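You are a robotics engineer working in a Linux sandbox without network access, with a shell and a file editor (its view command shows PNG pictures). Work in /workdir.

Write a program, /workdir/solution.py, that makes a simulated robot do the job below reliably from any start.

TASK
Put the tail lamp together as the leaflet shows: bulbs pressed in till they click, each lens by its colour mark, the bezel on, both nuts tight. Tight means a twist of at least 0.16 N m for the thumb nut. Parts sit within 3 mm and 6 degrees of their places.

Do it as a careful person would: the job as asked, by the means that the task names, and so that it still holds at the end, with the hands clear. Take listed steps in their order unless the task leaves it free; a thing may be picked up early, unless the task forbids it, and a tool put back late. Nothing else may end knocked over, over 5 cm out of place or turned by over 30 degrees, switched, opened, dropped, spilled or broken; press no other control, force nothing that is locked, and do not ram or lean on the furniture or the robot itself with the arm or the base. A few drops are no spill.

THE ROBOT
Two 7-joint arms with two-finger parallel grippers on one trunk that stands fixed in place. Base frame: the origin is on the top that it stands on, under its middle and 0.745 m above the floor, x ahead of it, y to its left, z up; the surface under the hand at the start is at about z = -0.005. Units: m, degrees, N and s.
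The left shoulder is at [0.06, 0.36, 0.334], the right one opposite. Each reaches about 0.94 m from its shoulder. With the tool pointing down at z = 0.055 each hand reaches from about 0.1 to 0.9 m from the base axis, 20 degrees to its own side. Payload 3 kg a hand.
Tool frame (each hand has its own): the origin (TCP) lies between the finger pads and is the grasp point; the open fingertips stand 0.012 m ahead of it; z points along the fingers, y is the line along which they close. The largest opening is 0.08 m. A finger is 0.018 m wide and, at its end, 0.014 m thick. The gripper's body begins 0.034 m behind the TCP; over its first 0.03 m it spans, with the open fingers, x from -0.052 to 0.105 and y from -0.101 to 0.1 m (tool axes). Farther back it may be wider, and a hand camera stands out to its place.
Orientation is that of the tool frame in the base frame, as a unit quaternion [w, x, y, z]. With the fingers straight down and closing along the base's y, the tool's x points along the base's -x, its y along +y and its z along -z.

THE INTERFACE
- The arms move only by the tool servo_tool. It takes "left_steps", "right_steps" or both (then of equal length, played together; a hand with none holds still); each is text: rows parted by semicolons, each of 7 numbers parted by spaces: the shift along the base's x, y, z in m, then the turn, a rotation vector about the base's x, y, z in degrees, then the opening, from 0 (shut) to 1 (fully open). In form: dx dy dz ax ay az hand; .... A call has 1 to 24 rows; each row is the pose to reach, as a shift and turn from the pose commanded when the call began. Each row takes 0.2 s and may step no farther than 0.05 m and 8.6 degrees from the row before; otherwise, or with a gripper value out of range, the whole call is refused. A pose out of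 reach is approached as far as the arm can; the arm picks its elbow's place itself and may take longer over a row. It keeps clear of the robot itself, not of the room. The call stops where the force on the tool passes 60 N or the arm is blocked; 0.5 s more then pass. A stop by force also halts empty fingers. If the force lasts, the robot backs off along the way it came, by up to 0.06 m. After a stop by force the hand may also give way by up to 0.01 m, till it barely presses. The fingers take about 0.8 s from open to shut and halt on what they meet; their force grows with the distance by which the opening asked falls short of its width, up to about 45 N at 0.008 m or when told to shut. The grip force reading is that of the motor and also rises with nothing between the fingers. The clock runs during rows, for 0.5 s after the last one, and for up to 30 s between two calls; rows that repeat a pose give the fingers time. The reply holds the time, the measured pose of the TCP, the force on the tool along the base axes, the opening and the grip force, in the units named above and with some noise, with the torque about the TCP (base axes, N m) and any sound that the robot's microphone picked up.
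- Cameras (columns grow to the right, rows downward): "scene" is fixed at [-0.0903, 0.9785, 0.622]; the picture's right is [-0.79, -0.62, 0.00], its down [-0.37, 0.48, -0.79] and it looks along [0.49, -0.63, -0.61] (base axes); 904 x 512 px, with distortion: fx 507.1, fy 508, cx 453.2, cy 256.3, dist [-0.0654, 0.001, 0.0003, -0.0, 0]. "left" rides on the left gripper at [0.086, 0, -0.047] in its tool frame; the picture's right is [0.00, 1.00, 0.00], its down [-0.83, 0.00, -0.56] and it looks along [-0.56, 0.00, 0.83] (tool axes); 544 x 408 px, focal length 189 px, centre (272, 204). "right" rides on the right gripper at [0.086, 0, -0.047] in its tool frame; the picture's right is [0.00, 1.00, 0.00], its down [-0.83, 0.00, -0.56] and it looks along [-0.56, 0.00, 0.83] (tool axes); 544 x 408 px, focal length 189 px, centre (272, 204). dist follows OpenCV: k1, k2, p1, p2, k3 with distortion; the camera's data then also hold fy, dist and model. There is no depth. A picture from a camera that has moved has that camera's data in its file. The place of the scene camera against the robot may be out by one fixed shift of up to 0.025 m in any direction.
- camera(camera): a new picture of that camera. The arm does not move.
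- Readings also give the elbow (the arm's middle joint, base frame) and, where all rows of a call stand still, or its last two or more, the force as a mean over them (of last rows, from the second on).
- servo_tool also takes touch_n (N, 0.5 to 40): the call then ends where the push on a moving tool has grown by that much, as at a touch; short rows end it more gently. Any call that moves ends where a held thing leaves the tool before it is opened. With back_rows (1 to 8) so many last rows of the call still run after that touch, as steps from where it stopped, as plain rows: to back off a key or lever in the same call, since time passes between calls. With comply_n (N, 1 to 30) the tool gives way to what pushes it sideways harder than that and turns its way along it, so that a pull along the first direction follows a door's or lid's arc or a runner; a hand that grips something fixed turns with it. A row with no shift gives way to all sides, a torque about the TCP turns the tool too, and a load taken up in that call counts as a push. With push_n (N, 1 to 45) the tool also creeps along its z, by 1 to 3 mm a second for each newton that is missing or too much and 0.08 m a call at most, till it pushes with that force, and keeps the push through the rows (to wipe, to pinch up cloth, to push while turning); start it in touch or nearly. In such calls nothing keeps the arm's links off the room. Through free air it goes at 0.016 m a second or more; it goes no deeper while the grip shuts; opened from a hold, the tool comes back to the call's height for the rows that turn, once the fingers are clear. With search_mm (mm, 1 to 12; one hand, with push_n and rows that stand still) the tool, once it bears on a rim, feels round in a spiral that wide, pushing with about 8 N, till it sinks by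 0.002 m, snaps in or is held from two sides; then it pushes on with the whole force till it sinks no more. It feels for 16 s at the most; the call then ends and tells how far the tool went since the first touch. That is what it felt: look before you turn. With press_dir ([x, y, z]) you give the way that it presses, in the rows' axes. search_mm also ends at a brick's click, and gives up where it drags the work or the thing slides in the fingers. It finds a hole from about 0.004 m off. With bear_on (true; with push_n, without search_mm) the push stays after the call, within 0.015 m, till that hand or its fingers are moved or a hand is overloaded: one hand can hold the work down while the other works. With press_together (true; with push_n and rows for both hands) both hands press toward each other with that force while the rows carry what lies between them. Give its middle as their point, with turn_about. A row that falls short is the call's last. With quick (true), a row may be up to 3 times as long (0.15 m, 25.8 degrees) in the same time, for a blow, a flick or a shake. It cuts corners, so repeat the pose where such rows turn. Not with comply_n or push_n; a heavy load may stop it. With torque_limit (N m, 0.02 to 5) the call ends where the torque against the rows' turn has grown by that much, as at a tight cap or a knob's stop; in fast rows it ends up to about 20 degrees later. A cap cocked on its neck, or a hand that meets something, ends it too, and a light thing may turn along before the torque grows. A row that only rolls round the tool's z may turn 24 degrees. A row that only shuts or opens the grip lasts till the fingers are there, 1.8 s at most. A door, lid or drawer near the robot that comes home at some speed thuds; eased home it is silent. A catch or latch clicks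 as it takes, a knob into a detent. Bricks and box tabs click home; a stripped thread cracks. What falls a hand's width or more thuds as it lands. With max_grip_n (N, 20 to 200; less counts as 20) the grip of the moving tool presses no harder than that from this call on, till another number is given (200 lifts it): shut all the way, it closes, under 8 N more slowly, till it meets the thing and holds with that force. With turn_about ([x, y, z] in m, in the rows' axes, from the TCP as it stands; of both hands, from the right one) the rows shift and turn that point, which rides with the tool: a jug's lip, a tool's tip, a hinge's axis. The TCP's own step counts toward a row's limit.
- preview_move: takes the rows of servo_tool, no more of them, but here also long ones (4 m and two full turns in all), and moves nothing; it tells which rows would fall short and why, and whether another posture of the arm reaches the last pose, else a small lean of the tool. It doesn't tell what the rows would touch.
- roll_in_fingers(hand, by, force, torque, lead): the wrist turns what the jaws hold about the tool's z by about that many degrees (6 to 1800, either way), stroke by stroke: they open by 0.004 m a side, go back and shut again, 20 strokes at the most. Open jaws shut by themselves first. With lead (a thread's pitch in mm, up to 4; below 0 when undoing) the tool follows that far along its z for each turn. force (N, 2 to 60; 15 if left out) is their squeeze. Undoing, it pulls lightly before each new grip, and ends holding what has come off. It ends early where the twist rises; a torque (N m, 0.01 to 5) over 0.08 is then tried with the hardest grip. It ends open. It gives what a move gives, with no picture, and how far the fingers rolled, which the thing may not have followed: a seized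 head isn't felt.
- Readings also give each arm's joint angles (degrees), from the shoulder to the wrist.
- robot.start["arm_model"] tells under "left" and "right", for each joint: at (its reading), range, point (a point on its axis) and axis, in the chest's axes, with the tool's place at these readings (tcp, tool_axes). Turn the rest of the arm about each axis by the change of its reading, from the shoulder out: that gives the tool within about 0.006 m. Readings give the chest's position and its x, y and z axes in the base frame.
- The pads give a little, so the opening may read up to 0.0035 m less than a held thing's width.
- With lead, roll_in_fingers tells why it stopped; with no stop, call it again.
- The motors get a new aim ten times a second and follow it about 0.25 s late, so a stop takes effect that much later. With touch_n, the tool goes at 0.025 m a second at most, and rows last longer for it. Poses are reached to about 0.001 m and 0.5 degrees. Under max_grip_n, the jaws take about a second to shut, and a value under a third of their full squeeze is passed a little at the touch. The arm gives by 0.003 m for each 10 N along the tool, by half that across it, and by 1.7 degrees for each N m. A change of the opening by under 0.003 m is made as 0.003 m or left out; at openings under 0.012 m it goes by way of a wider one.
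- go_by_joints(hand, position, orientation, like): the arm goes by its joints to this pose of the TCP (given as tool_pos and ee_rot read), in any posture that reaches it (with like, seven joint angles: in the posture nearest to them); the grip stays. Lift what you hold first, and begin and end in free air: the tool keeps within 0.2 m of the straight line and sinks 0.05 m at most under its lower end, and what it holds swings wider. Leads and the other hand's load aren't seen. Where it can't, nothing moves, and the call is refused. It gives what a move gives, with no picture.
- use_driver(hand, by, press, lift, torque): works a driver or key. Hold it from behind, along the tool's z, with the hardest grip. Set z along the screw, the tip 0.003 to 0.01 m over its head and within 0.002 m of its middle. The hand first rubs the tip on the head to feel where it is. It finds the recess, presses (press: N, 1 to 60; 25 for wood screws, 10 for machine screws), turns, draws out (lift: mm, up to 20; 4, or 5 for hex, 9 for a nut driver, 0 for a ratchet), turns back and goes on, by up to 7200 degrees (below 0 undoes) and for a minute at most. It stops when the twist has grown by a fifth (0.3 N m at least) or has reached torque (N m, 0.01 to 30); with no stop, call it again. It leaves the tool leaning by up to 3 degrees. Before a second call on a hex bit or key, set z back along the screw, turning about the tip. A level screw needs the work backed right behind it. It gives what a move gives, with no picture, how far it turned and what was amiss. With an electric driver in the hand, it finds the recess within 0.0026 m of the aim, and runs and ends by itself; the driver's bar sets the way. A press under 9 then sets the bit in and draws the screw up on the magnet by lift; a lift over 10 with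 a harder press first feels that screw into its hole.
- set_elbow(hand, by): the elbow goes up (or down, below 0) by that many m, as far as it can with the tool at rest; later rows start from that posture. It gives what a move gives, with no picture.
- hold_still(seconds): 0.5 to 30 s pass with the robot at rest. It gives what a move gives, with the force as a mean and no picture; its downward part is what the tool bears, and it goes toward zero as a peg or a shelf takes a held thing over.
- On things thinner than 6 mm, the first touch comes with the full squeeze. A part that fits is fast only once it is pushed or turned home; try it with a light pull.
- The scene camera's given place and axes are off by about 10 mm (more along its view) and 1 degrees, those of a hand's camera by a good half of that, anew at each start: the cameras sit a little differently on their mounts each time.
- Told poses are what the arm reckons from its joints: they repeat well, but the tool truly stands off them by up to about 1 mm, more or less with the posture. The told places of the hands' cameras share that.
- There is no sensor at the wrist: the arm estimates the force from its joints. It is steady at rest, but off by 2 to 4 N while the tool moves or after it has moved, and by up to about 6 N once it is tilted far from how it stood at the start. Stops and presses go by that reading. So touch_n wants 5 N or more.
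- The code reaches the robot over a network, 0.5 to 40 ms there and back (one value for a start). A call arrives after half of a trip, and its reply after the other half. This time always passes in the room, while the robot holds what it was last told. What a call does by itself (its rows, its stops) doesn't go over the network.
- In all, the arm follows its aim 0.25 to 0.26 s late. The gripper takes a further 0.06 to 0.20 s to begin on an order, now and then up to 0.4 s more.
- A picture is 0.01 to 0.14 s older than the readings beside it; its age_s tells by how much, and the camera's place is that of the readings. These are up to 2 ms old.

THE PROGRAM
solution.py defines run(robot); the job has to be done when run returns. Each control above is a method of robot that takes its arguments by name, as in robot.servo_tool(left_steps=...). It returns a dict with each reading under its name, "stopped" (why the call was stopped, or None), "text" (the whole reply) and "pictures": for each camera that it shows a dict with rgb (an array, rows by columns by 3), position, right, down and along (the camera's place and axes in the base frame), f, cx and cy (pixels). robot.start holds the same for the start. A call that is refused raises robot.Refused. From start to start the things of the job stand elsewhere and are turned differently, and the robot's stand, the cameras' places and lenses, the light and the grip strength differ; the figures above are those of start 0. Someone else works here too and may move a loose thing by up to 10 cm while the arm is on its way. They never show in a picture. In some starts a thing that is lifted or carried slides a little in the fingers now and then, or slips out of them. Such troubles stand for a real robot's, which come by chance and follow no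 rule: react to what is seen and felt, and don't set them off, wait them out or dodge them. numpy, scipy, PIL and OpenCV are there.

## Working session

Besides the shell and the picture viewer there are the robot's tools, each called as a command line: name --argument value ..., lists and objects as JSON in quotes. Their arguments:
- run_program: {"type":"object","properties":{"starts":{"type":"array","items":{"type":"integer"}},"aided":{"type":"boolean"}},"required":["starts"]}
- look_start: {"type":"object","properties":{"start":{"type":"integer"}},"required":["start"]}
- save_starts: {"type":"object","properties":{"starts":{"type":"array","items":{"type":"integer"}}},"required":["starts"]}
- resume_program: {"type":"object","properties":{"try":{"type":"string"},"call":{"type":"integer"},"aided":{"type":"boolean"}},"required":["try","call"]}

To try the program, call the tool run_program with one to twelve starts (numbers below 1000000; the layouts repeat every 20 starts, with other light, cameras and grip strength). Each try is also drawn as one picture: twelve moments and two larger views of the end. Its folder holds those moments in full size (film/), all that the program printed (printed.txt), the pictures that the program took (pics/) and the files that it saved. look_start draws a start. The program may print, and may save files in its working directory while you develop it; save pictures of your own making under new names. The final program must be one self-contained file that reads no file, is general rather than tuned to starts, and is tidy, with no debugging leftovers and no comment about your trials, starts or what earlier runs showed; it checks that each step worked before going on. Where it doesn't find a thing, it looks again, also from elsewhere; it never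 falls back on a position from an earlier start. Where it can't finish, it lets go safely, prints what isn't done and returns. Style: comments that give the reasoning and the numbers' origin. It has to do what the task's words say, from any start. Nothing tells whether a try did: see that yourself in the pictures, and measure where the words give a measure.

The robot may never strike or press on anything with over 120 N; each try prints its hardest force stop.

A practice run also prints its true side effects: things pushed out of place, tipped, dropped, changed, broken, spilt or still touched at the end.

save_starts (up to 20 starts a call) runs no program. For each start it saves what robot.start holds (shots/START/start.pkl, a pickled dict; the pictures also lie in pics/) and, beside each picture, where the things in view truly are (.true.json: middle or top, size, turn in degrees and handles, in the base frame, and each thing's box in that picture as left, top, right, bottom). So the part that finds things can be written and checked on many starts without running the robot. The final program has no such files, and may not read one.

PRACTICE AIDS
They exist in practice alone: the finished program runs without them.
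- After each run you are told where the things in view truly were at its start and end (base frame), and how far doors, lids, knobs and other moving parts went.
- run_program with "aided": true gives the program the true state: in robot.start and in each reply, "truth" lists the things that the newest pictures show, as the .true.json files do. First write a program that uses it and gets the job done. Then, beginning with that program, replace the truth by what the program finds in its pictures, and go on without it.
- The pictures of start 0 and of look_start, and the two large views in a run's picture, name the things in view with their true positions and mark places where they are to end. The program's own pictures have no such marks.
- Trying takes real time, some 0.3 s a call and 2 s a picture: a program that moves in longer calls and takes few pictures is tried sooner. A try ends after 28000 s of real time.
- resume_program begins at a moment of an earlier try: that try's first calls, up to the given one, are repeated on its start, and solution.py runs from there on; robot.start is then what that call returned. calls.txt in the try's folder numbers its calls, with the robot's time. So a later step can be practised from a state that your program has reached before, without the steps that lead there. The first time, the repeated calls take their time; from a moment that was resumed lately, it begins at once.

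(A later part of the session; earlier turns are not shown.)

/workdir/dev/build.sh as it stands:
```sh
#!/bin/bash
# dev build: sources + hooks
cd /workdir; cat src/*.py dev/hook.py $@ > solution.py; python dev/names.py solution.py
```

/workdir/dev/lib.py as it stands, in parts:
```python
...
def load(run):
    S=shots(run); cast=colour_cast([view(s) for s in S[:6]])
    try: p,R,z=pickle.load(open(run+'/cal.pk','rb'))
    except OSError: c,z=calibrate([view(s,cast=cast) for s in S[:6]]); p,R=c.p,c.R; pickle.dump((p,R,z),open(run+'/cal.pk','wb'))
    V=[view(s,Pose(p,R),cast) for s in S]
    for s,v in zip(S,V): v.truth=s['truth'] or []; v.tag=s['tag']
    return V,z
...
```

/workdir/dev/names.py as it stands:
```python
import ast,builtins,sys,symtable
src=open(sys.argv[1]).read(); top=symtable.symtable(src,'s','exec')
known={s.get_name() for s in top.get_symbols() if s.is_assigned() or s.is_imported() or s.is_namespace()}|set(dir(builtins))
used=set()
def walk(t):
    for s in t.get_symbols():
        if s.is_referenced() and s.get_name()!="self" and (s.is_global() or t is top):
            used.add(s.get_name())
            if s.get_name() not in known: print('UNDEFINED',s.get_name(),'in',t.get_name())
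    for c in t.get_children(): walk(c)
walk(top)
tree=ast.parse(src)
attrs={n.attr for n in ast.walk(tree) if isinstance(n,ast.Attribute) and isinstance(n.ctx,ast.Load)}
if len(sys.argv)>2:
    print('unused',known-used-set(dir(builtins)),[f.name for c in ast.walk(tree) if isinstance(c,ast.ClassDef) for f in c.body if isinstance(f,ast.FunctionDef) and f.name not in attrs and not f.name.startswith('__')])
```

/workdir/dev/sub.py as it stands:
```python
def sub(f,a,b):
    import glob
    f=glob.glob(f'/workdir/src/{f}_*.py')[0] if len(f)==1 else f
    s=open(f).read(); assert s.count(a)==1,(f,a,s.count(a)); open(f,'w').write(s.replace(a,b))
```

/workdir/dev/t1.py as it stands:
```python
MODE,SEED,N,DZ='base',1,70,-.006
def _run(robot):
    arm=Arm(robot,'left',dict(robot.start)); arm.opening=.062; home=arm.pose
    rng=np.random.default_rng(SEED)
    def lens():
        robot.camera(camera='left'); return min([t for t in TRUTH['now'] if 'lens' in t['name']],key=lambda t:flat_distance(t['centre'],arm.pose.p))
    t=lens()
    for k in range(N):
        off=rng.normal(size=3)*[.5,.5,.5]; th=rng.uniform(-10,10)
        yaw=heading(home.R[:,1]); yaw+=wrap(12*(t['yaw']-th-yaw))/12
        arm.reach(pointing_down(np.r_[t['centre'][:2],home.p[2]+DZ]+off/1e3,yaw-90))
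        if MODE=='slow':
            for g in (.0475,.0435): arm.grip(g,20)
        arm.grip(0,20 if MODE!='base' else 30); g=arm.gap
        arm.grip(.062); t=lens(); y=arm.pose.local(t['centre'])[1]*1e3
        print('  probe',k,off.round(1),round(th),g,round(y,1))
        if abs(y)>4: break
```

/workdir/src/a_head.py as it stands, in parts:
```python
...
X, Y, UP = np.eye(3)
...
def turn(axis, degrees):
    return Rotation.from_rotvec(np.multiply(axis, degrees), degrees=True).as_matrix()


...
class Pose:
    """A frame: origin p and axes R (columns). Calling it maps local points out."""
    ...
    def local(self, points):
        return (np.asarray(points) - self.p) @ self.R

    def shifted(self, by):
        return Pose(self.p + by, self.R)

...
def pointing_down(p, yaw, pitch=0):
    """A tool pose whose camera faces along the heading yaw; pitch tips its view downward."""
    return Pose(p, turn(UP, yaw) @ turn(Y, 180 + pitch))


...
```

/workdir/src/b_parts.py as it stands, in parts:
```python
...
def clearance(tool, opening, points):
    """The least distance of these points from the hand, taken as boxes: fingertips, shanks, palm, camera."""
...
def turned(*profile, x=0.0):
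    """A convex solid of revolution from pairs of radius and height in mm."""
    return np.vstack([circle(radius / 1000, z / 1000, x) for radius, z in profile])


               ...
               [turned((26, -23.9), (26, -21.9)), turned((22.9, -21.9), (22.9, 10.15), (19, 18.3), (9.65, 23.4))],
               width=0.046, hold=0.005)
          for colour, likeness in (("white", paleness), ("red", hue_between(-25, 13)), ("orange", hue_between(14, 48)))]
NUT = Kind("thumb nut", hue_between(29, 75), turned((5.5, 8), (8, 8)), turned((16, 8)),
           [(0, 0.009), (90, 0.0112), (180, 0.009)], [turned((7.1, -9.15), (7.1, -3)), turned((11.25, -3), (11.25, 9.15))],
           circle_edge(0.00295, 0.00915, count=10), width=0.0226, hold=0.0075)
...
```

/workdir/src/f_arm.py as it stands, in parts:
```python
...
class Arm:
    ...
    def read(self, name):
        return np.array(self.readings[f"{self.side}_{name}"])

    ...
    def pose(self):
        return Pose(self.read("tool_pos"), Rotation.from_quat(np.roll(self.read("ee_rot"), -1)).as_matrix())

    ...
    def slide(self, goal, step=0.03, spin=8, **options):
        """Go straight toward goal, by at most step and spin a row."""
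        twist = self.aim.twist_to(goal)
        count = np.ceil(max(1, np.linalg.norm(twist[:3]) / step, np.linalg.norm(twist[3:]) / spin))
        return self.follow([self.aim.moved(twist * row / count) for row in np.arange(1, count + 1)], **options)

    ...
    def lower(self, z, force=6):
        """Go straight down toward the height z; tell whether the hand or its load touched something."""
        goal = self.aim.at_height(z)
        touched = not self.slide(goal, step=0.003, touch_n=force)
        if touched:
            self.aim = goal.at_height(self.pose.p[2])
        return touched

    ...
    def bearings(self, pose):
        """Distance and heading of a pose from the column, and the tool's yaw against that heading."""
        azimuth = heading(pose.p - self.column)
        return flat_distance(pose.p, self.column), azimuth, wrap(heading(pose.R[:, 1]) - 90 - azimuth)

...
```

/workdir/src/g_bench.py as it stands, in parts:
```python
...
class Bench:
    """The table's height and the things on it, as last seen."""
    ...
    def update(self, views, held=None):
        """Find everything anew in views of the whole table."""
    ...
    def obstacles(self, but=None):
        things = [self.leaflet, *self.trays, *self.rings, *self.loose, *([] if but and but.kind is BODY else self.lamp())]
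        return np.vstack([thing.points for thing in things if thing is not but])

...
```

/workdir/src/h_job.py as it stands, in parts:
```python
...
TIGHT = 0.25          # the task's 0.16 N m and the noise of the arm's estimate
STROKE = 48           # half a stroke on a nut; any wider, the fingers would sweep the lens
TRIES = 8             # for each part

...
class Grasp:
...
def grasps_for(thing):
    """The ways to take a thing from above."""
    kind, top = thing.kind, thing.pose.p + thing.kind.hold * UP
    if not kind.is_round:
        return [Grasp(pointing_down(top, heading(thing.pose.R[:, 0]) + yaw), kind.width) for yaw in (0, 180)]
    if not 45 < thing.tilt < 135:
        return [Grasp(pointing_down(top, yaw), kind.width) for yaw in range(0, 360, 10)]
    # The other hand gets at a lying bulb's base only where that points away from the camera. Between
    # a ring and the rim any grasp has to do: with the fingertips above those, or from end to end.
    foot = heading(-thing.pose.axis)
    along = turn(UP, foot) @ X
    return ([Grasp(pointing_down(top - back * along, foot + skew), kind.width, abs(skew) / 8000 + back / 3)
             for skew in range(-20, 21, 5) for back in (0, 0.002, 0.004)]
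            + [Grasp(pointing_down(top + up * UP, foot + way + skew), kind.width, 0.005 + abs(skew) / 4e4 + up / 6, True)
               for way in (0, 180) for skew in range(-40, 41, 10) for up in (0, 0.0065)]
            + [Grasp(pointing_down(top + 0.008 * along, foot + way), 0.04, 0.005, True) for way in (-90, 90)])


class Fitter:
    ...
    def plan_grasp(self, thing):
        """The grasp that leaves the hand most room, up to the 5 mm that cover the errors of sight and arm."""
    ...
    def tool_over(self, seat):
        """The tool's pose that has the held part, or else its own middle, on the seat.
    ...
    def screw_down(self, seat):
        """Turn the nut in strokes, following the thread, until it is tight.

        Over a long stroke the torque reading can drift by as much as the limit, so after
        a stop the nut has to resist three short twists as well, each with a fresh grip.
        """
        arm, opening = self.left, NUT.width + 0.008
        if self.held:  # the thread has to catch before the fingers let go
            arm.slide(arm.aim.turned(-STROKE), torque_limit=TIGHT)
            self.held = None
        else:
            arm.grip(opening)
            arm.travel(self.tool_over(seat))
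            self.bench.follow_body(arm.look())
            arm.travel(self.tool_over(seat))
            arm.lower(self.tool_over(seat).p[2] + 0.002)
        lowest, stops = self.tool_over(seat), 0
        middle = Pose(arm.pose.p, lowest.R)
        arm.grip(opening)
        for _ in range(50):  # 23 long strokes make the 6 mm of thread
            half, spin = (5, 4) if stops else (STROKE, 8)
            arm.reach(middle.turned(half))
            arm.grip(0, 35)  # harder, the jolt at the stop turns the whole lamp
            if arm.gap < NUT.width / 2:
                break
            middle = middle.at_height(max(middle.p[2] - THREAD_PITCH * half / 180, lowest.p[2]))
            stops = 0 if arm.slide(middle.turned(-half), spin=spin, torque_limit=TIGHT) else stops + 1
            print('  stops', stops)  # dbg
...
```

resume_program --try "runs/030_start12" --call 361 --aided true

```text
start 12: the program ran to its end; ended at 764 s after 281 calls; force stops 0; side effects: none; picture: runs/038_start12/film.png
truly, at the start (base frame, m): lamp body middle [0.29, 0.156, 0.018], turned -138.0 degrees; orange lens middle [0.31, 0.464, 0.026], turned -88.0 degrees; red lens middle [0.304, 0.634, 0.026], turned -88.0 degrees; white lens middle [0.317, 0.549, 0.026], turned -88.0 degrees; chrome bezel middle [0.337, -0.109, 0.014], turned 2.0 degrees; pearl bulb middle [0.142, 0.602, 0.014], turned -132.0 degrees; pearl bulb middle [0.181, 0.559, 0.014], turned 77.0 degrees; pearl bulb middle [0.229, 0.531, 0.014], turned 127.0 degrees; thumb nut middle [0.223, 0.349, 0.008], turned 131.0 degrees; thumb nut middle [0.319, -0.184, 0.012], turned -88.0 degrees; tail lamp leaflet middle [0.568, 0.21, 0.131], turned -84.0 degrees; black parts tray middle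 [0.267, 0.547, 0.006], turned -88.0 degrees; black parts tray middle [0.338, -0.139, 0.006], turned -88.0 degrees
truly, at the end (base frame, m): lamp body middle [0.29, 0.156, 0.018], turned -137.0 degrees; orange lens middle [0.331, 0.194, 0.038], turned 175.0 degrees; red lens middle [0.29, 0.156, 0.038], turned -56.0 degrees; white lens middle [0.311, 0.535, 0.026], turned -89.0 degrees; chrome bezel middle [0.337, -0.109, 0.014], turned 2.0 degrees; pearl bulb middle [0.249, 0.118, 0.035], turned 54.0 degrees; thumb nut middle [0.223, 0.349, 0.008], turned 131.0 degrees; thumb nut middle [0.319, -0.184, 0.012], turned -88.0 degrees; black parts tray middle [0.267, 0.547, 0.006], turned -88.0 degrees; red t-shirt middle [0.344, -0.378, 0.028], its own corners (two of the hem, then the upper outer ends) [[0.367, -0.386, 0.004], [0.337, -0.375, 0.055], [0.244, -0.387, 0.004], [0.439, -0.365, 0.004]], the middle of its top edge [0.244, -0.301, 0.006], 23% lying open; shallow basket middle [0.344, -0.365, 0.024], turned 6.0 degrees; tail lamp leaflet middle [0.568, 0.21, 0.131], turned -84.0 degrees
calls 281 shots 71 cpu 2
```

```bash
cd /workdir && grep -h probe runs/038_*/log.txt | tail -8
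```

```text
  probe 62 [ 0.3 -0.2  0.2] -7 0.0456 0.5
  probe 63 [-0.   0.1 -0.4] -6 0.0456 0.4
  probe 64 [-0.2 -0.4  0. ] -4 0.046 -0.3
  probe 65 [-0.1 -0.4  0.3] -8 0.0456 -0.2
  probe 66 [-0.5  0.  -0.7] -7 0.0456 -0.4
  probe 67 [-0.   0.4 -0.5] -8 0.0456 0.5
  probe 68 [ 0.2 -1.2  1.6] -8 0.0456 -0.0
  probe 69 [-0.4  0.4 -0. ] 2 0.046 0.4
```

```bash
cd /workdir && sed -i "1s/.*/MODE,SEED,N,DZ='base',3,120,-.0105/; s/home.p\[2\]+DZ\]/home.p[2]+DZ+k*1e-4]/; s/\[.5,.5,.5\]/[.7,.7,0]/; s/round(y,1))/round(y,1),round(arm.pose.p[2]*1e3-26.4,1))/" dev/t1.py && dev/build.sh dev/t1.py
```

```text
(no output)
```

resume_program --try "runs/030_start12" --call 361 --aided true

```text
start 12: the program ran to its end; ended at 885 s after 425 calls; force stops 0; side effects: lamp lens white is still touched; picture: runs/039_start12/film.png
truly, at the start (base frame, m): lamp body middle [0.29, 0.156, 0.018], turned -138.0 degrees; orange lens middle [0.31, 0.464, 0.026], turned -88.0 degrees; red lens middle [0.304, 0.634, 0.026], turned -88.0 degrees; white lens middle [0.317, 0.549, 0.026], turned -88.0 degrees; chrome bezel middle [0.337, -0.109, 0.014], turned 2.0 degrees; pearl bulb middle [0.142, 0.602, 0.014], turned -132.0 degrees; pearl bulb middle [0.181, 0.559, 0.014], turned 77.0 degrees; pearl bulb middle [0.229, 0.531, 0.014], turned 127.0 degrees; thumb nut middle [0.223, 0.349, 0.008], turned 131.0 degrees; thumb nut middle [0.319, -0.184, 0.012], turned -88.0 degrees; tail lamp leaflet middle [0.568, 0.21, 0.131], turned -84.0 degrees; black parts tray middle [0.267, 0.547, 0.006], turned -88.0 degrees; black parts tray middle [0.338, -0.139, 0.006], turned -88.0 degrees
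truly, at the end (base frame, m): lamp body middle [0.29, 0.156, 0.018], turned -137.0 degrees; orange lens middle [0.331, 0.194, 0.038], turned 175.0 degrees; red lens middle [0.29, 0.156, 0.038], turned -56.0 degrees; white lens middle [0.317, 0.543, 0.027], turned -89.0 degrees; chrome bezel middle [0.337, -0.109, 0.014], turned 2.0 degrees; pearl bulb middle [0.249, 0.118, 0.035], turned 54.0 degrees; thumb nut middle [0.223, 0.349, 0.008], turned 131.0 degrees; thumb nut middle [0.319, -0.184, 0.012], turned -88.0 degrees; black parts tray middle [0.267, 0.547, 0.006], turned -88.0 degrees; red t-shirt middle [0.344, -0.378, 0.028], its own corners (two of the hem, then the upper outer ends) [[0.367, -0.386, 0.004], [0.337, -0.375, 0.055], [0.244, -0.387, 0.004], [0.439, -0.365, 0.004]], the middle of its top edge [0.244, -0.301, 0.006], 23% lying open; shallow basket middle [0.344, -0.365, 0.024], turned 6.0 degrees; tail lamp leaflet middle [0.568, 0.21, 0.131], turned -84.0 degrees
calls 425 shots 107 cpu 4
```

```bash
cd /workdir && grep -h probe runs/039_*/log.txt | tail -5
```

```text
  probe 101 [-0.1  1.   0. ] 0 0.046 0.3 5.4
  probe 102 [1. 1. 0.] 4 0.046 -0.2 5.4
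  probe 103 [0.8 0.4 0. ] -9 0.0452 -0.2 5.3
  probe 104 [1.  0.2 0. ] 0 0.046 0.2 5.3
  probe 105 [ 0.5  0.7 -0. ] -6 0.0452 -7.9 5.9
```

```bash
cd /workdir && python - <<'E'
exec(open('dev/sub.py').read())
sub('b','''               width=0.046, hold=0.005)''','''               width=0.046, hold=-0.001)  # the pads stay on the wall: they can catch on the edge under the dome''')
sub('h','''        return [Grasp(pointing_down(top, yaw), kind.width) for yaw in range(0, 360, 10)]
''','''        return [Grasp(pointing_down(top + up * UP, yaw), kind.width, up)
                for yaw in range(0, 360, 10) for up in ((0, OVER_RIM) if kind is NUT else (0,))]
''')
sub('h','for up in (0, 0.0065)]','for up in (0, OVER_RIM)]')
sub('h','TRIES = 8 ','''OVER_RIM = 0.0065     # a grasp on a small part has to be this much higher to clear a tray's rim
TRIES = 8 ''')
sub('h','''        if self.held:  # the thread has to catch before the fingers let go
            arm.slide(arm.aim.turned(-STROKE), torque_limit=TIGHT)
            self.held = None
        else:''','''        if self.held:  # the thread has to catch before the fingers let go
            place = arm.pose(self.held.pose.p)
            arm.slide(Pose(place, turn(UP, -STROKE)) * arm.aim.shifted(-place), torque_limit=TIGHT)
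            place, self.held = place + NUT.hold * UP, None
        else:''')
sub('h','''            arm.lower(self.tool_over(seat).p[2] + 0.002)
        lowest, stops = self.tool_over(seat), 0
        middle = Pose(arm.pose.p, lowest.R)
''','''            arm.lower(self.tool_over(seat).p[2] + 0.002)
            place = arm.pose.p
        lowest, stops = self.tool_over(seat), 0
        middle = Pose(place, lowest.R)
''')
E
cat > dev/x.py <<'E'
exec(open('dev/lib.py').read())
class R: pass
for run in ('runs/030_start11','runs/030_start12','runs/030_start13'):
    V,z=load(run); r=R(); r.start=pickle.load(open('shots/0/start.pkl','rb')); f=Fitter(r); f.bench=b=Bench(z)
    out=sys.stdout; sys.stdout=open('/dev/null','w'); b.update(V[:6]); sys.stdout=out
    b.loose=[t for t in b.loose if t.kind is NUT]
    for t in b.loose:
        g=f.plan_grasp(t); print(run,t.pose.p,b.trays[0].pose.local(t.pose.p),g.merit,g.cost,g.opening,f.left.bearings(g.pose),clearance(g.pose,g.opening,b.obstacles(but=t)))
E
python dev/x.py; dev/build.sh
```

```text
runs/030_start11 [ 0.313 -0.283  0.012] [-0.055 -0.719  0.014] 0.00658227495164722 0 0.038599999999999995 (np.float64(0.6907612429640875), np.float64(-68.54500967055596), np.float64(-41.45499032944403)) 0.013714296921858713
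runs/030_start11 [0.237 0.318 0.012] [-0.081 -0.114  0.014] -0.0030211574778886527 0.0065 0.038599999999999995 (np.float64(0.1816374433756672), np.float64(-13.4094879246713), np.float64(153.40948792467134)) 0.0018867950824879905
runs/030_start12 [ 0.319 -0.183  0.012] [ 0.027 -0.73   0.017] 0.006597409951652559 0 0.038599999999999995 (np.float64(0.6018697892837592), np.float64(-64.4819903305118), np.float64(-45.51800966948818)) 0.013310507045251248
runs/030_start12 [0.223 0.349 0.008] [-0.048 -0.194  0.011] 0.0065560756711185155 0 0.038599999999999995 (np.float64(0.16364453187590006), np.float64(-3.784865776296932), np.float64(163.7848657762969)) 0.01704445606341317
runs/030_start13 [ 0.323 -0.077  0.006] [-0.062 -0.714  0.017] 0.006580464622095544 0 0.038599999999999995 (np.float64(0.510085403150141), np.float64(-58.907075580891224), np.float64(-41.09292441910878)) 0.011360737781160571
runs/030_start13 [0.202 0.503 0.006] [-0.078 -0.122  0.014] -0.002719953898125293 0.0065 0.038599999999999995 (np.float64(0.20198474259858432), np.float64(45.21329739558797), np.float64(154.78670260441203)) 0.002181112588852646
```

run_program --starts '[11,12,14,15,16,17,18,19]' --aided true

```text
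start 11: the program ran to its end; ended at 2085 s after 1410 calls; force stops 0; side effects: none; picture: runs/040_start11/film.png
truly, at the start (base frame, m): lamp body middle [0.283, 0.148, 0.018], turned 22.0 degrees; orange lens middle [0.357, 0.359, 0.027], turned -85.0 degrees; red lens middle [0.343, 0.528, 0.027], turned -85.0 degrees; white lens middle [0.36, 0.444, 0.027], turned -85.0 degrees; chrome bezel middle [0.329, -0.208, 0.014], turned 2.0 degrees; pearl bulb middle [0.285, 0.555, 0.015], turned 28.0 degrees; pearl bulb middle [0.254, 0.499, 0.015], turned -52.0 degrees; pearl bulb middle [0.299, 0.39, 0.015], turned 59.0 degrees; thumb nut middle [0.312, -0.284, 0.012], turned -88.0 degrees; tail lamp leaflet middle [0.586, 0.053, 0.132], turned -85.0 degrees; black parts tray middle [0.31, 0.44, 0.006], turned -85.0 degrees; black parts tray middle [0.33, -0.238, 0.006], turned -88.0 degrees
truly, at the end (base frame, m): lamp body middle [0.283, 0.149, 0.018], turned 22.0 degrees; orange lens middle [0.231, 0.128, 0.039], turned 173.0 degrees; red lens middle [0.283, 0.149, 0.039], turned 162.0 degrees; white lens middle [0.335, 0.17, 0.039], turned 162.0 degrees; chrome bezel middle [0.283, 0.149, 0.022], turned -158.0 degrees; thumb nut middle [0.383, 0.19, 0.035], turned -9.0 degrees; red t-shirt middle [0.354, -0.472, 0.028], its own corners (two of the hem, then the upper outer ends) [[0.376, -0.482, 0.005], [0.346, -0.47, 0.056], [0.253, -0.48, 0.004], [0.449, -0.462, 0.004]], the middle of its top edge [0.255, -0.394, 0.007], 23% lying open; shallow basket middle [0.354, -0.459, 0.024], turned 5.0 degrees; black parts tray middle [0.31, 0.44, 0.006], turned -85.0 degrees
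calls 1410 shots 97 cpu 67

start 12: the program ran to its end; ended at 1173 s after 771 calls; force stops 0; side effects: none; picture: runs/040_start12/film.png
truly, at the start (base frame, m): lamp body middle [0.29, 0.156, 0.018], turned -138.0 degrees; orange lens middle [0.31, 0.464, 0.026], turned -88.0 degrees; red lens middle [0.304, 0.634, 0.026], turned -88.0 degrees; white lens middle [0.317, 0.549, 0.026], turned -88.0 degrees; chrome bezel middle [0.337, -0.109, 0.014], turned 2.0 degrees; pearl bulb middle [0.142, 0.602, 0.014], turned -132.0 degrees; pearl bulb middle [0.181, 0.559, 0.014], turned 77.0 degrees; pearl bulb middle [0.229, 0.531, 0.014], turned 127.0 degrees; thumb nut middle [0.223, 0.349, 0.008], turned 131.0 degrees; thumb nut middle [0.319, -0.184, 0.012], turned -88.0 degrees; tail lamp leaflet middle [0.568, 0.21, 0.131], turned -84.0 degrees; black parts tray middle [0.267, 0.547, 0.006], turned -88.0 degrees; black parts tray middle [0.338, -0.139, 0.006], turned -88.0 degrees
truly, at the end (base frame, m): lamp body middle [0.29, 0.156, 0.018], turned -137.0 degrees; orange lens middle [0.331, 0.194, 0.038], turned 169.0 degrees; red lens middle [0.29, 0.156, 0.038], turned -100.0 degrees; white lens middle [0.249, 0.118, 0.038], turned 158.0 degrees; chrome bezel middle [0.291, 0.156, 0.022], turned -138.0 degrees; thumb nut middle [0.223, 0.349, 0.008], turned 131.0 degrees; thumb nut middle [0.369, 0.229, 0.035], turned -125.0 degrees; black parts tray middle [0.267, 0.547, 0.006], turned -88.0 degrees; red t-shirt middle [0.344, -0.378, 0.028], its own corners (two of the hem, then the upper outer ends) [[0.367, -0.386, 0.004], [0.337, -0.375, 0.055], [0.244, -0.387, 0.004], [0.439, -0.365, 0.004]], the middle of its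 top edge [0.244, -0.301, 0.006], 23% lying open; shallow basket middle [0.344, -0.365, 0.024], turned 6.0 degrees
calls 771 shots 86 cpu 52

start 14: the program ran to its end; ended at 1436 s after 944 calls; force stops 0; side effects: none; picture: runs/040_start14/film.png
truly, at the start (base frame, m): lamp body middle [0.362, 0.235, 0.014], turned -78.0 degrees; orange lens middle [0.43, 0.452, 0.023], turned -94.0 degrees; red lens middle [0.441, 0.621, 0.023], turned -94.0 degrees; white lens middle [0.446, 0.536, 0.023], turned -94.0 degrees; chrome bezel middle [0.382, -0.107, 0.01], turned 1.0 degrees; pearl bulb middle [0.312, 0.625, 0.01], turned -135.0 degrees; pearl bulb middle [0.377, 0.554, 0.01], turned -18.0 degrees; pearl bulb middle [0.339, 0.507, 0.02], turned -94.0 degrees; thumb nut middle [0.271, 0.438, 0.008], turned 153.0 degrees; thumb nut middle [0.363, -0.183, 0.008], turned -89.0 degrees; black parts tray middle [0.396, 0.539, 0.002], turned -94.0 degrees
truly, at the end (base frame, m): lamp body middle [0.362, 0.235, 0.014], turned -79.0 degrees; orange lens middle [0.351, 0.29, 0.035], turned 49.0 degrees; red lens middle [0.362, 0.235, 0.035], turned -129.0 degrees; white lens middle [0.373, 0.18, 0.035], turned -162.0 degrees; chrome bezel middle [0.362, 0.235, 0.018], turned 101.0 degrees; thumb nut middle [0.383, 0.129, 0.031], turned -80.0 degrees; thumb nut middle [0.341, 0.341, 0.031], turned 103.0 degrees; black parts tray middle [0.396, 0.539, 0.002], turned -94.0 degrees; red t-shirt middle [0.308, -0.37, 0.024], its own corners (two of the hem, then the upper outer ends) [[0.329, -0.383, 0.001], [0.301, -0.367, 0.052], [0.208, -0.363, 0.0], [0.404, -0.373, 0.0]], the middle of its top edge [0.222, -0.279, 0.003],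 23% lying open; shallow basket middle [0.311, -0.357, 0.02], turned -4.0 degrees
calls 944 shots 92 cpu 64

start 15: the program ran to its end; ended at 1364 s after 898 calls; force stops 1, the hardest at 60 N; side effects: none; picture: runs/040_start15/film.png
truly, at the start (base frame, m): lamp body middle [0.308, 0.305, 0.012], turned 118.0 degrees; orange lens middle [0.304, 0.556, 0.021], turned -81.0 degrees; red lens middle [0.277, 0.724, 0.021], turned -81.0 degrees; white lens middle [0.3, 0.641, 0.021], turned -81.0 degrees; chrome bezel middle [0.35, 0.014, 0.008], turned 17.0 degrees; pearl bulb middle [0.13, 0.688, 0.008], turned -136.0 degrees; pearl bulb middle [0.224, 0.666, 0.008], turned -150.0 degrees; pearl bulb middle [0.173, 0.63, 0.008], turned -152.0 degrees; thumb nut middle [0.17, 0.503, 0.006], turned 59.0 degrees; thumb nut middle [0.353, -0.064, 0.006], turned -73.0 degrees; tail lamp leaflet middle [0.574, 0.344, 0.126], turned -81.0 degrees; black parts tray middle [0.251, 0.634, 0.0], turned -81.0 degrees; black parts tray middle [0.359, -0.015, 0.0], turned -73.0 degrees
truly, at the end (base frame, m): lamp body middle [0.316, 0.314, 0.012], turned 108.0 degrees; orange lens middle [0.334, 0.26, 0.033], turned -123.0 degrees; red lens middle [0.317, 0.314, 0.033], turned -33.0 degrees; white lens middle [0.299, 0.367, 0.033], turned 27.0 degrees; chrome bezel middle [0.317, 0.313, 0.016], turned -72.0 degrees; thumb nut middle [0.283, 0.416, 0.029], turned -54.0 degrees; thumb nut middle [0.35, 0.211, 0.029], turned -56.0 degrees; black parts tray middle [0.251, 0.633, 0.0], turned -81.0 degrees; tail lamp leaflet middle [0.574, 0.344, 0.126], turned -81.0 degrees
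calls 898 shots 81 cpu 42

start 16: the program ran to its end; ended at 2598 s after 1712 calls; force stops 0; side effects: none; picture: runs/040_start16/film.png
truly, at the start (base frame, m): lamp body middle [0.405, 0.245, 0.014], turned 109.0 degrees; orange lens middle [0.436, 0.466, 0.023], turned -93.0 degrees; red lens middle [0.445, 0.636, 0.023], turned -93.0 degrees; white lens middle [0.451, 0.551, 0.023], turned -93.0 degrees; chrome bezel middle [0.35, -0.097, 0.01], turned -3.0 degrees; pearl bulb middle [0.286, 0.61, 0.01], turned 123.0 degrees; pearl bulb middle [0.304, 0.545, 0.01], turned -30.0 degrees; pearl bulb middle [0.281, 0.501, 0.01], turned 111.0 degrees; thumb nut middle [0.34, 0.459, 0.008], turned -93.0 degrees; thumb nut middle [0.326, -0.171, 0.008], turned -93.0 degrees; tail lamp leaflet middle [0.632, 0.177, 0.128], turned -94.0 degrees; black parts tray middle [0.401, 0.553, 0.002], turned -93.0 degrees; black parts tray middle [0.348, -0.127, 0.002], turned -93.0 degrees
truly, at the end (base frame, m): lamp body middle [0.404, 0.245, 0.014], turned 109.0 degrees; orange lens middle [0.423, 0.192, 0.035], turned -131.0 degrees; red lens middle [0.404, 0.245, 0.035], turned -122.0 degrees; white lens middle [0.386, 0.298, 0.035], turned -153.0 degrees; chrome bezel middle [0.404, 0.244, 0.018], turned 109.0 degrees; thumb nut middle [0.368, 0.347, 0.031], turned -130.0 degrees; thumb nut middle [0.44, 0.143, 0.031], turned -69.0 degrees; black parts tray middle [0.401, 0.553, 0.002], turned -93.0 degrees; red t-shirt middle [0.32, -0.357, 0.024], its own corners (two of the hem, then the upper outer ends) [[0.341, -0.369, 0.001], [0.313, -0.353, 0.052], [0.22, -0.35, 0.0], [0.416, -0.359, 0.0]], the middle of its top edge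 [0.233, -0.266, 0.003], 23% lying open; shallow basket middle [0.322, -0.344, 0.02], turned -3.0 degrees
calls 1712 shots 90 cpu 55

start 17: the program ran to its end; ended at 1194 s after 778 calls; force stops 0; side effects: none; picture: runs/040_start17/film.png
truly, at the start (base frame, m): lamp body middle [0.295, 0.29, 0.014], turned 155.0 degrees; orange lens middle [0.323, 0.559, 0.023], turned -80.0 degrees; red lens middle [0.292, 0.726, 0.023], turned -80.0 degrees; white lens middle [0.317, 0.644, 0.023], turned -80.0 degrees; chrome bezel middle [0.408, -0.004, 0.01], turned 5.0 degrees; pearl bulb middle [0.159, 0.731, 0.01], turned 23.0 degrees; pearl bulb middle [0.236, 0.642, 0.01], turned 176.0 degrees; pearl bulb middle [0.188, 0.557, 0.01], turned -86.0 degrees; thumb nut middle [0.195, 0.505, 0.008], turned 55.0 degrees; thumb nut middle [0.395, -0.081, 0.008], turned -85.0 degrees; tail lamp leaflet middle [0.577, 0.306, 0.128], turned -83.0 degrees; black parts tray middle [0.411, -0.034, 0.002], turned -85.0 degrees; black parts tray middle [0.268, 0.635, 0.002], turned -80.0 degrees
truly, at the end (base frame, m): lamp body middle [0.345, 0.29, 0.014], turned 120.0 degrees; orange lens middle [0.372, 0.242, 0.035], turned -103.0 degrees; red lens middle [0.345, 0.29, 0.035], turned -13.0 degrees; white lens middle [0.317, 0.339, 0.035], turned 37.0 degrees; chrome bezel middle [0.345, 0.291, 0.018], turned -61.0 degrees; thumb nut middle [0.291, 0.384, 0.031], turned -122.0 degrees; thumb nut middle [0.398, 0.196, 0.031], turned -59.0 degrees; black parts tray middle [0.268, 0.635, 0.002], turned -80.0 degrees; red t-shirt middle [0.367, -0.287, 0.024], its own corners (two of the hem, then the upper outer ends) [[0.39, -0.295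, 0.0], [0.36, -0.285, 0.052], [0.268, -0.298, 0.0], [0.462, -0.272, 0.0]], the middle of its top edge [0.266, -0.213, 0.002], 23% lying open; tail lamp leaflet middle [0.577, 0.306, 0.128], turned -83.0 degrees
calls 778 shots 65 cpu 29

start 18: the program ran to its end; ended at 2883 s after 1972 calls; force stops 1, the hardest at 60 N; side effects: none; picture: runs/040_start18/film.png
truly, at the start (base frame, m): lamp body middle [0.312, 0.223, 0.011], turned 112.0 degrees; orange lens middle [0.405, 0.474, 0.019], turned -92.0 degrees; red lens middle [0.411, 0.644, 0.019], turned -92.0 degrees; white lens middle [0.418, 0.559, 0.019], turned -92.0 degrees; chrome bezel middle [0.38, -0.081, 0.007], turned -3.0 degrees; pearl bulb middle [0.283, 0.646, 0.007], turned -119.0 degrees; pearl bulb middle [0.363, 0.55, 0.007], turned -97.0 degrees; pearl bulb middle [0.347, 0.5, 0.007], turned 1.0 degrees; thumb nut middle [0.31, 0.464, 0.005], turned -92.0 degrees; thumb nut middle [0.356, -0.154, 0.005], turned -93.0 degrees; black parts tray middle [0.368, 0.561, -0.001], turned -92.0 degrees; tail lamp leaflet middle [0.606, 0.203, 0.124], turned -92.0 degrees; red t-shirt middle [0.307, -0.351, 0.021], its own corners (two of the hem, then the upper outer ends) [[0.329, -0.363, -0.003], [0.3, -0.347, 0.048], [0.207, -0.347, -0.003], [0.403, -0.351, -0.003]], the middle of its top edge [0.219, -0.262, -0.001], 23% lying open
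truly, at the end (base frame, m): lamp body middle [0.323, 0.223, 0.011], turned 107.0 degrees; red lens middle [0.324, 0.223, 0.031], turned 57.0 degrees; white lens middle [0.307, 0.276, 0.031], turned 25.0 degrees; chrome bezel middle [0.324, 0.222, 0.015], turned -73.0 degrees; thumb nut middle [0.292, 0.326, 0.028], turned -136.0 degrees; black parts tray middle [0.368, 0.561, -0.001], turned -92.0 degrees; red t-shirt middle [0.307, -0.351, 0.021], its own corners (two of the hem, then the upper outer ends) [[0.329, -0.363, -0.003], [0.3, -0.347, 0.048], [0.207, -0.347, -0.003], [0.403, -0.351, -0.003]], the middle of its top edge [0.219, -0.262, -0.001], 23% lying open; shallow basket middle [0.309, -0.338, 0.017], turned -2.0 degrees
calls 1972 shots 100 cpu 61

start 19: the program ran to its end; ended at 1122 s after 730 calls; force stops 0; side effects: none; picture: runs/040_start19/film.png
truly, at the start (base frame, m): lamp body middle [0.324, 0.169, 0.011], turned -129.0 degrees; orange lens middle [0.449, 0.381, 0.02], turned -94.0 degrees; red lens middle [0.461, 0.551, 0.02], turned -94.0 degrees; white lens middle [0.465, 0.466, 0.02], turned -94.0 degrees; chrome bezel middle [0.362, -0.181, 0.007], turned -10.0 degrees; pearl bulb middle [0.314, 0.581, 0.007], turned -74.0 degrees; pearl bulb middle [0.3, 0.467, 0.007], turned 161.0 degrees; pearl bulb middle [0.358, 0.438, 0.017], turned -94.0 degrees; thumb nut middle [0.353, 0.375, 0.005], turned -94.0 degrees; black parts tray middle [0.415, 0.469, -0.001], turned -94.0 degrees; black parts tray middle [0.357, -0.211, -0.001], turned -100.0 degrees
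truly, at the end (base frame, m): lamp body middle [0.323, 0.169, 0.011], turned -128.0 degrees; orange lens middle [0.358, 0.213, 0.032], turned 171.0 degrees; red lens middle [0.323, 0.169, 0.032], turned -180.0 degrees; white lens middle [0.288, 0.125, 0.032], turned 161.0 degrees; chrome bezel middle [0.324, 0.169, 0.015], turned 52.0 degrees; thumb nut middle [0.39, 0.254, 0.028], turned 172.0 degrees; thumb nut middle [0.256, 0.084, 0.028], turned -134.0 degrees; red t-shirt middle [0.297, -0.44, 0.021], its own corners (two of the hem, then the upper outer ends) [[0.317, -0.453, -0.002], [0.29, -0.435, 0.049], [0.197, -0.427, -0.003], [0.393, -0.447, -0.003]], the middle of its top edge [0.215, -0.344, 0.0], 23% lying open; black parts tray middle [0.415, 0.469, -0.001], turned -94.0 degrees; shallow basket middle [0.3, -0.427, 0.017], turned -6.0 degrees
calls 730 shots 75 cpu 41
```

```bash
cd /workdir && python dev/sm.py '040*' | cut -c1-260
```

```text
--- 040_start11
bulb: g6.1 r0.23 h95 h90 h90 s2.5 click33.3 F77/1.3
bulb: g-0.6M r0.24 !#130 the bulb had to be moved into the open.
bulb: F11/2.9 g6.3 r0.39 h82 h89 h88 s2.4 click42.0 F83/1.2
bulb: g-3.0M r0.29 !#243 the bulb had to be moved into the open.
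bulb: F6/0.6 g6.2 r0.39 h82 h93 h94 s2.3 click39.2 F86/1.3
orang: g6.6 r0.30 h77[1.1, 0.1, -1.2, -0.1, -0.0] h78[0.9, -0.0, -0.8, 0.0, -0.1] s0.7 F87/0.8
red: g6.5 r0.33 h77[0.6, -0.4, -1.2, 0.4, 0.1] h77[0.7, 0.1, -1.6, 0.4, -0.0] s0.7 F84/0.8
white: g6.6 r0.31 h71[1.0, -0.0, -1.2, 0.0, -0.1] h75[0.5, 0.0, -1.7, 0.1, -0.2] s1.0 F82/0.8
bezel: g3.8 r0.63 h84[0.7, 0.0, 10.9, -0.1, 0.1] h88[0.6, 0.3, 11.0, -0.0, 0.1] s-0.2 F82/0.2
thumb: g6.6 r0.69 h79[-0.1, -0.1, 9.5, -0.2, 0.1] h79[-0.3, -0.0, 9.8, -0.4, 0.1] s5.61............1.....1......12.1.12.12.1.1.1.12.1.12 !#713 the nut did not come tight.
thumb: F80/0.91.12.1.12.1.1.1..1.1.12.1.123.12.1.123.12.1.123.12 !#958 the nut did not come tight.
thumb: F76/0.81234 F0/0.5 F80/0.9
thumb: g-5.5 r0.18 h81[0.4, -0.3, 18.6, -0.3, -0.0] h82[0.1, -0.4, 18.8, -0.3, -0.0] s5.8...1.1.................1..1.12.1.12.12.1.1.1.1..1. !#1292 the nut did not come tight.
thumb: F85/0.61.1.123.1.12.123.1234 F81/0.4
The tail lamp is assembled.
--- 040_start12
bulb: g2.7 r0.27 h87[-3.8, 0.3, 4.4, 49.4, -27.3] h87[-0.4, 0.1, 3.4, -0.7, -8.1] h85[-0.1, -0.0, 3.1, -1.4, -8.0] s1.5 click1.3 F70/0.9
bulb: g5.2 r0.22 h82[3.3, -0.1, 6.3, 55.4, -0.1] h80 h89 s2.3 click23.2 F68/0.9
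bulb: g-3.6M r0.24 !#194 the bulb had to be moved into the open.
bulb: F4/2.6 g6.6 r0.42 h81 h87 h89 s0.8 click2.3 F71/1.0
orang: g6.6 r0.27 h74[0.3, 0.2, -0.6, 0.0, -0.0] h75[0.9, 0.2, -1.0, 0.1, -0.2] s0.8 F75/0.7
red: g6.4 r0.37 h71[0.9, -0.2, -1.6, -0.0, -0.5] h72[0.5, 0.2, -1.5, 0.0, -0.5] s1.1 F75/0.5
white: g6.6 r0.32 h65[1.3, 0.3, -1.3, -0.3, -0.0] h67[1.2, 0.2, -0.4, -0.2, -0.0] s0.6 F73/0.5
bezel: g5.3 r0.55 h76[2.7, -0.1, 10.8, 0.0, -0.1] h81[2.7, 0.3, 10.8, 0.1, -0.1] s0.6 F78/0.8
thumb: g6.6 r0.60 h79 h74 s6.1.....................1234 F81/0.2
thumb: g6.6 r0.16 !#585 something is in the way to the thumb nut.
thumb: F0/4.2 g6.6 r0.16 !#628 something is in the way to the thumb nut.
thumb: F0/5.7 g6.6 r0.16 !#672 something is in the way to the thumb nut.
thumb: F0/5.5 g6.6 r0.16 !#716 something is in the way to the thumb nut.
thumb: F0/0.6 g6.6 r0.16 !#760 something is in the way to the thumb nut.
Not fitted: 1 thumb nut.
--- 040_start14
bulb: g6.6 r0.32 h91 h89 s1.3 click37.9 F71/0.9
bulb: g1.4 r0.37 h75[-0.4, -0.3, 3.9, 50.4, 25.8] !#108 go_by_joints was refused: it found no way there; nothing move
bulb: h87 h90 s2.6 click40.0 F67/0.9
bulb: g1.6M r0.37 !#175 the bulb had to be moved into the open.
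bulb: F10/1.0 g6.4 r0.32 h86 h88 h91 s2.7 click36.2 F77/1.0
orang: g6.6 r0.38 [#265 LEFT TOOL] !#279 the orange lens has slipped out of the fingers.
orang: F0/6.9 g6.5 r0.38 h74[0.9, 0.0, -0.9, -0.1, 0.0] h76[1.4, 0.1, -1.0, -0.1, -0.1] s0.8 F81/0.7
red: g6.4 r0.46 h72[1.1, 0.2, -1.9, 0.3, -0.1] h74[1.3, -0.2, -1.8, 0.3, -0.1] s1.0 F64/1.2
white: g6.6 r0.42 h74[0.7, 0.2, -1.5, -0.3, -0.1] h71[0.5, 0.0, -0.2, -0.4, -0.2] s-0.1 F73/1.2
bezel: g5.1 r0.57 h82 h83 s34.2 s34.6 !#441 the bezel did not find its seat.
bezel: h82[-0.1, 0.3, 10.4, -0.0, -0.1] h84[0.5, 0.3, 10.1, 0.0, -0.1] s0.5 F75/0.5
thumb: g6.6 r0.62 [#496 LEFT TOOL] !#496 the thumb nut has slipped out of the fingers.
thumb: F0/6.7 g6.6 r0.63 h86 h84[0.0, 0.1, 9.1, -0.5, -0.2] s5.7.........1.............1.1.1.12.12.1.1.1234 F77/0.3
thumb: g-2.3 r0.23 h78[-0.2, 0.0, 14.1, -0.2, 0.1] h88[0.1, -0.0, 14.4, -0.5, 0.1] s5.41...........1...1......1..1.1.12.1.1.12.1234 F82/0.1
The tail lamp is assembled.
--- 040_start15
bulb: g6.5 r0.25 g4.1 r0.35 h84 h86 h85 s3.1 click38.3 F74/1.1
bulb: g2.8 r0.34 h81 h90 h91 s2.5 click42.0 F70/1.0
bulb: g1.2M r0.29 !#218 the bulb had to be moved into the open.
bulb: F5/2.0 g6.3 r0.32 h86 h84 h89 s10.6 s1.0 click33.3 F62/0.8
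orang: g6.6 r0.31 h69[-0.2, 0.1, -1.0, 0.0, -0.1] h68[-0.3, -0.0, -0.4, -0.1, -0.2] s-0.0 F79/0.3
red: g6.4 r0.42 h73[0.2, 0.1, -1.7, -0.1, 0.3] h68[0.0, 0.1, -1.4, -0.2, 0.2] s0.9 F66/0.5
white: g6.6 r0.37 h64[1.2, -0.2, -1.1, 0.0, -0.2] h63[1.2, 0.2, -1.4, 0.1, -0.1] s0.8 F49/1.2
bezel: g4.9 r0.45 h39[0.3, 0.4, 10.9, 0.1, -0.2] !#467 the bezel has shifted in the fingers.
bezel: h35[0.0, -0.0, 11.1, 0.2, -0.2] !#506 the bezel has shifted in the fingers.
bezel: F11/2.4 g4.5 r0.45 h76 h79 s0.1 F68/0.4
thumb: g6.6 r0.52 h80 h90 s6.1.1.......1..............1234 F79/0.2
thumb: g-2.2 r0.18 h78[-0.3, 0.1, 14.9, -0.3, 0.1] h81[-0.6, 0.2, 14.7, -0.5, 0.1] s5.3.....................1.1.1234 F72/0.5
The tail lamp is assembled.
--- 040_start16
bulb: g6.2 r0.31 h87 h87 h94 s0.5 click1.4 F80/0.9
bulb: g6.6 r0.27 h87 h84 h91 s0.9 click0.7 F68/0.9
bulb: g-0.3M r0.34 !#175 the bulb had to be moved into the open.
bulb: F6/3.0 g6.0 r0.31 h88 h82 h92 s0.9 click-0.2 F63/1.1
orang: g6.5 r0.39 h76[1.5, 0.1, -1.8, -0.1, 0.0] h71[1.6, 0.0, -1.6, -0.0, 0.1] s0.7 F80/1.1
red: g6.4 r0.47 h69[0.4, -0.2, -0.5, -0.1, -0.0] h72[1.0, 0.2, -1.3, -0.1, 0.1] s0.6 F75/0.5
white: g6.6 r0.43 h68[0.3, -0.0, -0.5, -0.1, -0.1] h73[0.9, -0.2, -1.6, -0.1, -0.1] s0.4 F70/0.6
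bezel: g5.2 r0.54 h80[-0.4, 0.2, 9.7, 0.1, -0.1] h81[0.0, 0.1, 9.5, 0.1, 0.1] s-0.0 F75/0.6
thumb: g6.6 r0.59 h84 h82 s6.2......................1.1.1.1.12.1.1.12.1.1.1.123. !#617 the nut did not come tight.
thumb: F87/0.61..12.12..1.12.12.1.1.1.1.1.1..1.1.1.1234 F80/0.3
thumb: g6.5 r0.30 h85 h85 s5.6.........1............1..1.1..1...1..1..1.1.1..1.1 !#1049 the nut did not come tight.
thumb: F85/1.2...1..1.1.1...12..1.12.1.12.1.12.1..1.1..1.1.1.1.1 !#1295 the nut did not come tight.
thumb: F87/0.41.1.12.123.1.1.123.1.1.1.123.12.1.1.1.1.1.1.12.1.1 !#1541 the nut did not come tight.
thumb: F83/1.512.123.1.1.12.12.12.1.1.1234 F80/0.6
The tail lamp is assembled.
--- 040_start17
bulb: g6.5 r0.24 g6.5 r0.24 h89 h79 h94 s2.4 click30.5 F79/1.1
bulb: g1.8 r0.34 h94[-3.9, 0.0, 3.7, 56.0, 0.3] h81 h93 s2.6 click33.4 F76/0.9
bulb: g-3.3M r0.39 !#207 the bulb had to be moved into the open.
bulb: F6/4.1 g6.6 r0.32 h91 h87 h90 s11.7 s2.8 click37.1 F69/1.0
orang: g6.5 r0.33 h73[0.8, 0.1, -1.5, -0.1, 0.1] h77[1.0, 0.0, -1.5, -0.1, 0.1] s0.9 F83/0.7
red: g6.4 r0.43 h76[1.3, -0.0, -0.9, 0.2, -0.1] h76[1.6, 0.1, -1.2, 0.3, -0.1] s0.9 F66/0.6
white: g6.6 r0.38 h72[0.8, -0.0, -1.1, -0.3, -0.1] h77[1.3, 0.0, -1.5, -0.3, -0.1] s6.5 s1.1 F65/0.8
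bezel: g4.7 r0.50 h80 h84 s0.5 F66/0.5
thumb: g6.6 r0.55 h86 h84 s6.2.....................1.1234 F86/0.3
thumb: g5.0 r0.20 h84 h88 s6.7......................12.1234 F81/0.1
The tail lamp is assembled.
--- 040_start18
bulb: g6.5 r0.29 g3.0 r0.32 h95 h87 h89 s2.6 click35.6 F74/0.9
bulb: g2.5 r0.37 h84[-0.8, 0.9, 4.2, 50.5, -24.9] h84[-0.0, 0.2, 3.2, -0.4, -5.6] h87[-0.0, 0.4, 4.0, -1.0, -6.7] s2.1 click37.3 F67/0.7
bulb: g-0.4M r0.36 !#210 the bulb had to be moved into the open.
bulb: F7/2.7 g4.4 r0.32 h88[-0.3, 0.2, 4.5, 54.2, -15.1] h88[0.0, -0.1, 3.8, -0.2, -6.1] h85[0.4, 0.4, 3.7, -0.2, -6.0] s11.0 s2.3 click34.5 F65/0.8
orang: g6.5 r0.36 h66[0.4, -0.1, -0.4, 0.0, 0.1] h70[0.1, -0.1, -0.1, -0.0, -0.0] s0.1 F74/0.8
red: g6.4 r0.45 h74[1.4, 0.2, -0.7, 0.2, 0.0] h74[1.4, -0.0, -0.5, 0.1, -0.0] s0.6 F60/0.7
white: g6.6 r0.41 h68[0.9, -0.1, -0.6, -0.4, 0.2] h71[1.0, -0.0, -1.1, -0.3, 0.1] s0.7 F65/0.7
bezel: g5.2 r0.55 h70 h77 s0.6 F75/0.8
thumb: g6.6 r0.59 h78 h77 s5.9......................1.1.1..1.1.1.1.1.1.1.1.1.1.1 !#704 the nut did not come tight.
thumb: F83/0.41.1.1.1.1.1.1.1.1.1.12.12.1.1.1.1.12.1.1.1.1.1.12. !#934 the nut did not come tight.
thumb: F81/0.51.1.1.1.1.12.1.1.1.1.1.1.1.1.1.1.1.1234 F77/0.3
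thumb: g6.5 r0.27 h72 h79 s4.7......................1.1.1.1.1.1.1.1.1.1..1.1.1.1 !#1360 the nut did not come tight.
thumb: F83/1.11.1.1.1.12.1.1.1.1.1.1.1.1.12.1.1.1.1.1.1.1.1.1.12 !#1605 the nut did not come tight.
thumb: F80/1.21.1.1.1.1.1.1.1.1.1.12.1.1.1.1.1.123.1.1.1.1.1.1.1 !#1850 the nut did not come tight.
thumb: F79/0.91.1.1.1.1.1.1234 F76/0.6
The tail lamp is assembled.
--- 040_start19
bulb: g6.6 r0.31 h85 h87 s2.6 click37.0 F74/1.0
bulb: g6.5 r0.27 h71 h82 h85 s2.6 click40.6 F75/1.0
bulb: g-2.8M r0.34 !#157 the bulb had to be moved into the open.
bulb: F5/4.1 g6.6 r0.40 h76 h82[0.1, 0.2, 6.0, -5.9, 0.1] h88[0.1, -0.2, 5.9, -6.0, 0.3] s11.3 s2.6 click38.8 F72/0.9
orang: g6.6 r0.39 h70[0.6, 0.4, -1.3, 0.1, -0.3] h73[0.8, 0.3, -1.1, 0.1, -0.4] s0.7 F75/0.6
red: g6.4 r0.44 h71[0.3, 0.3, -1.2, 0.2, -0.5] h76[-0.0, 0.4, -1.2, 0.3, -0.7] s1.0 F75/0.9
white: g6.6 r0.42 h68[1.0, 0.1, -1.5, -0.1, 0.1] h68[1.4, 0.4, -1.8, -0.1, -0.2] s1.1 F67/1.3
bezel: g5.3 r0.62 h78[0.6, -0.0, 11.0, -0.1, -0.1] h87[0.4, 0.0, 10.9, -0.0, -0.2] s0.2 F75/0.7
thumb: g6.6 r0.29 fo0.03 !#379 the thumb nut is not where it was.
thumb: F0/5.7 g6.6 r0.35 h76 h76 s5.7............1.1..........1234 F78/0.2
thumb: !#554 no thumb nut is to be seen.
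thumb: F0/5.3 g6.6 r0.67 h73 h78 s4.9...........1..1...1..1.....1234 F74/0.2
The tail lamp is assembled.
```

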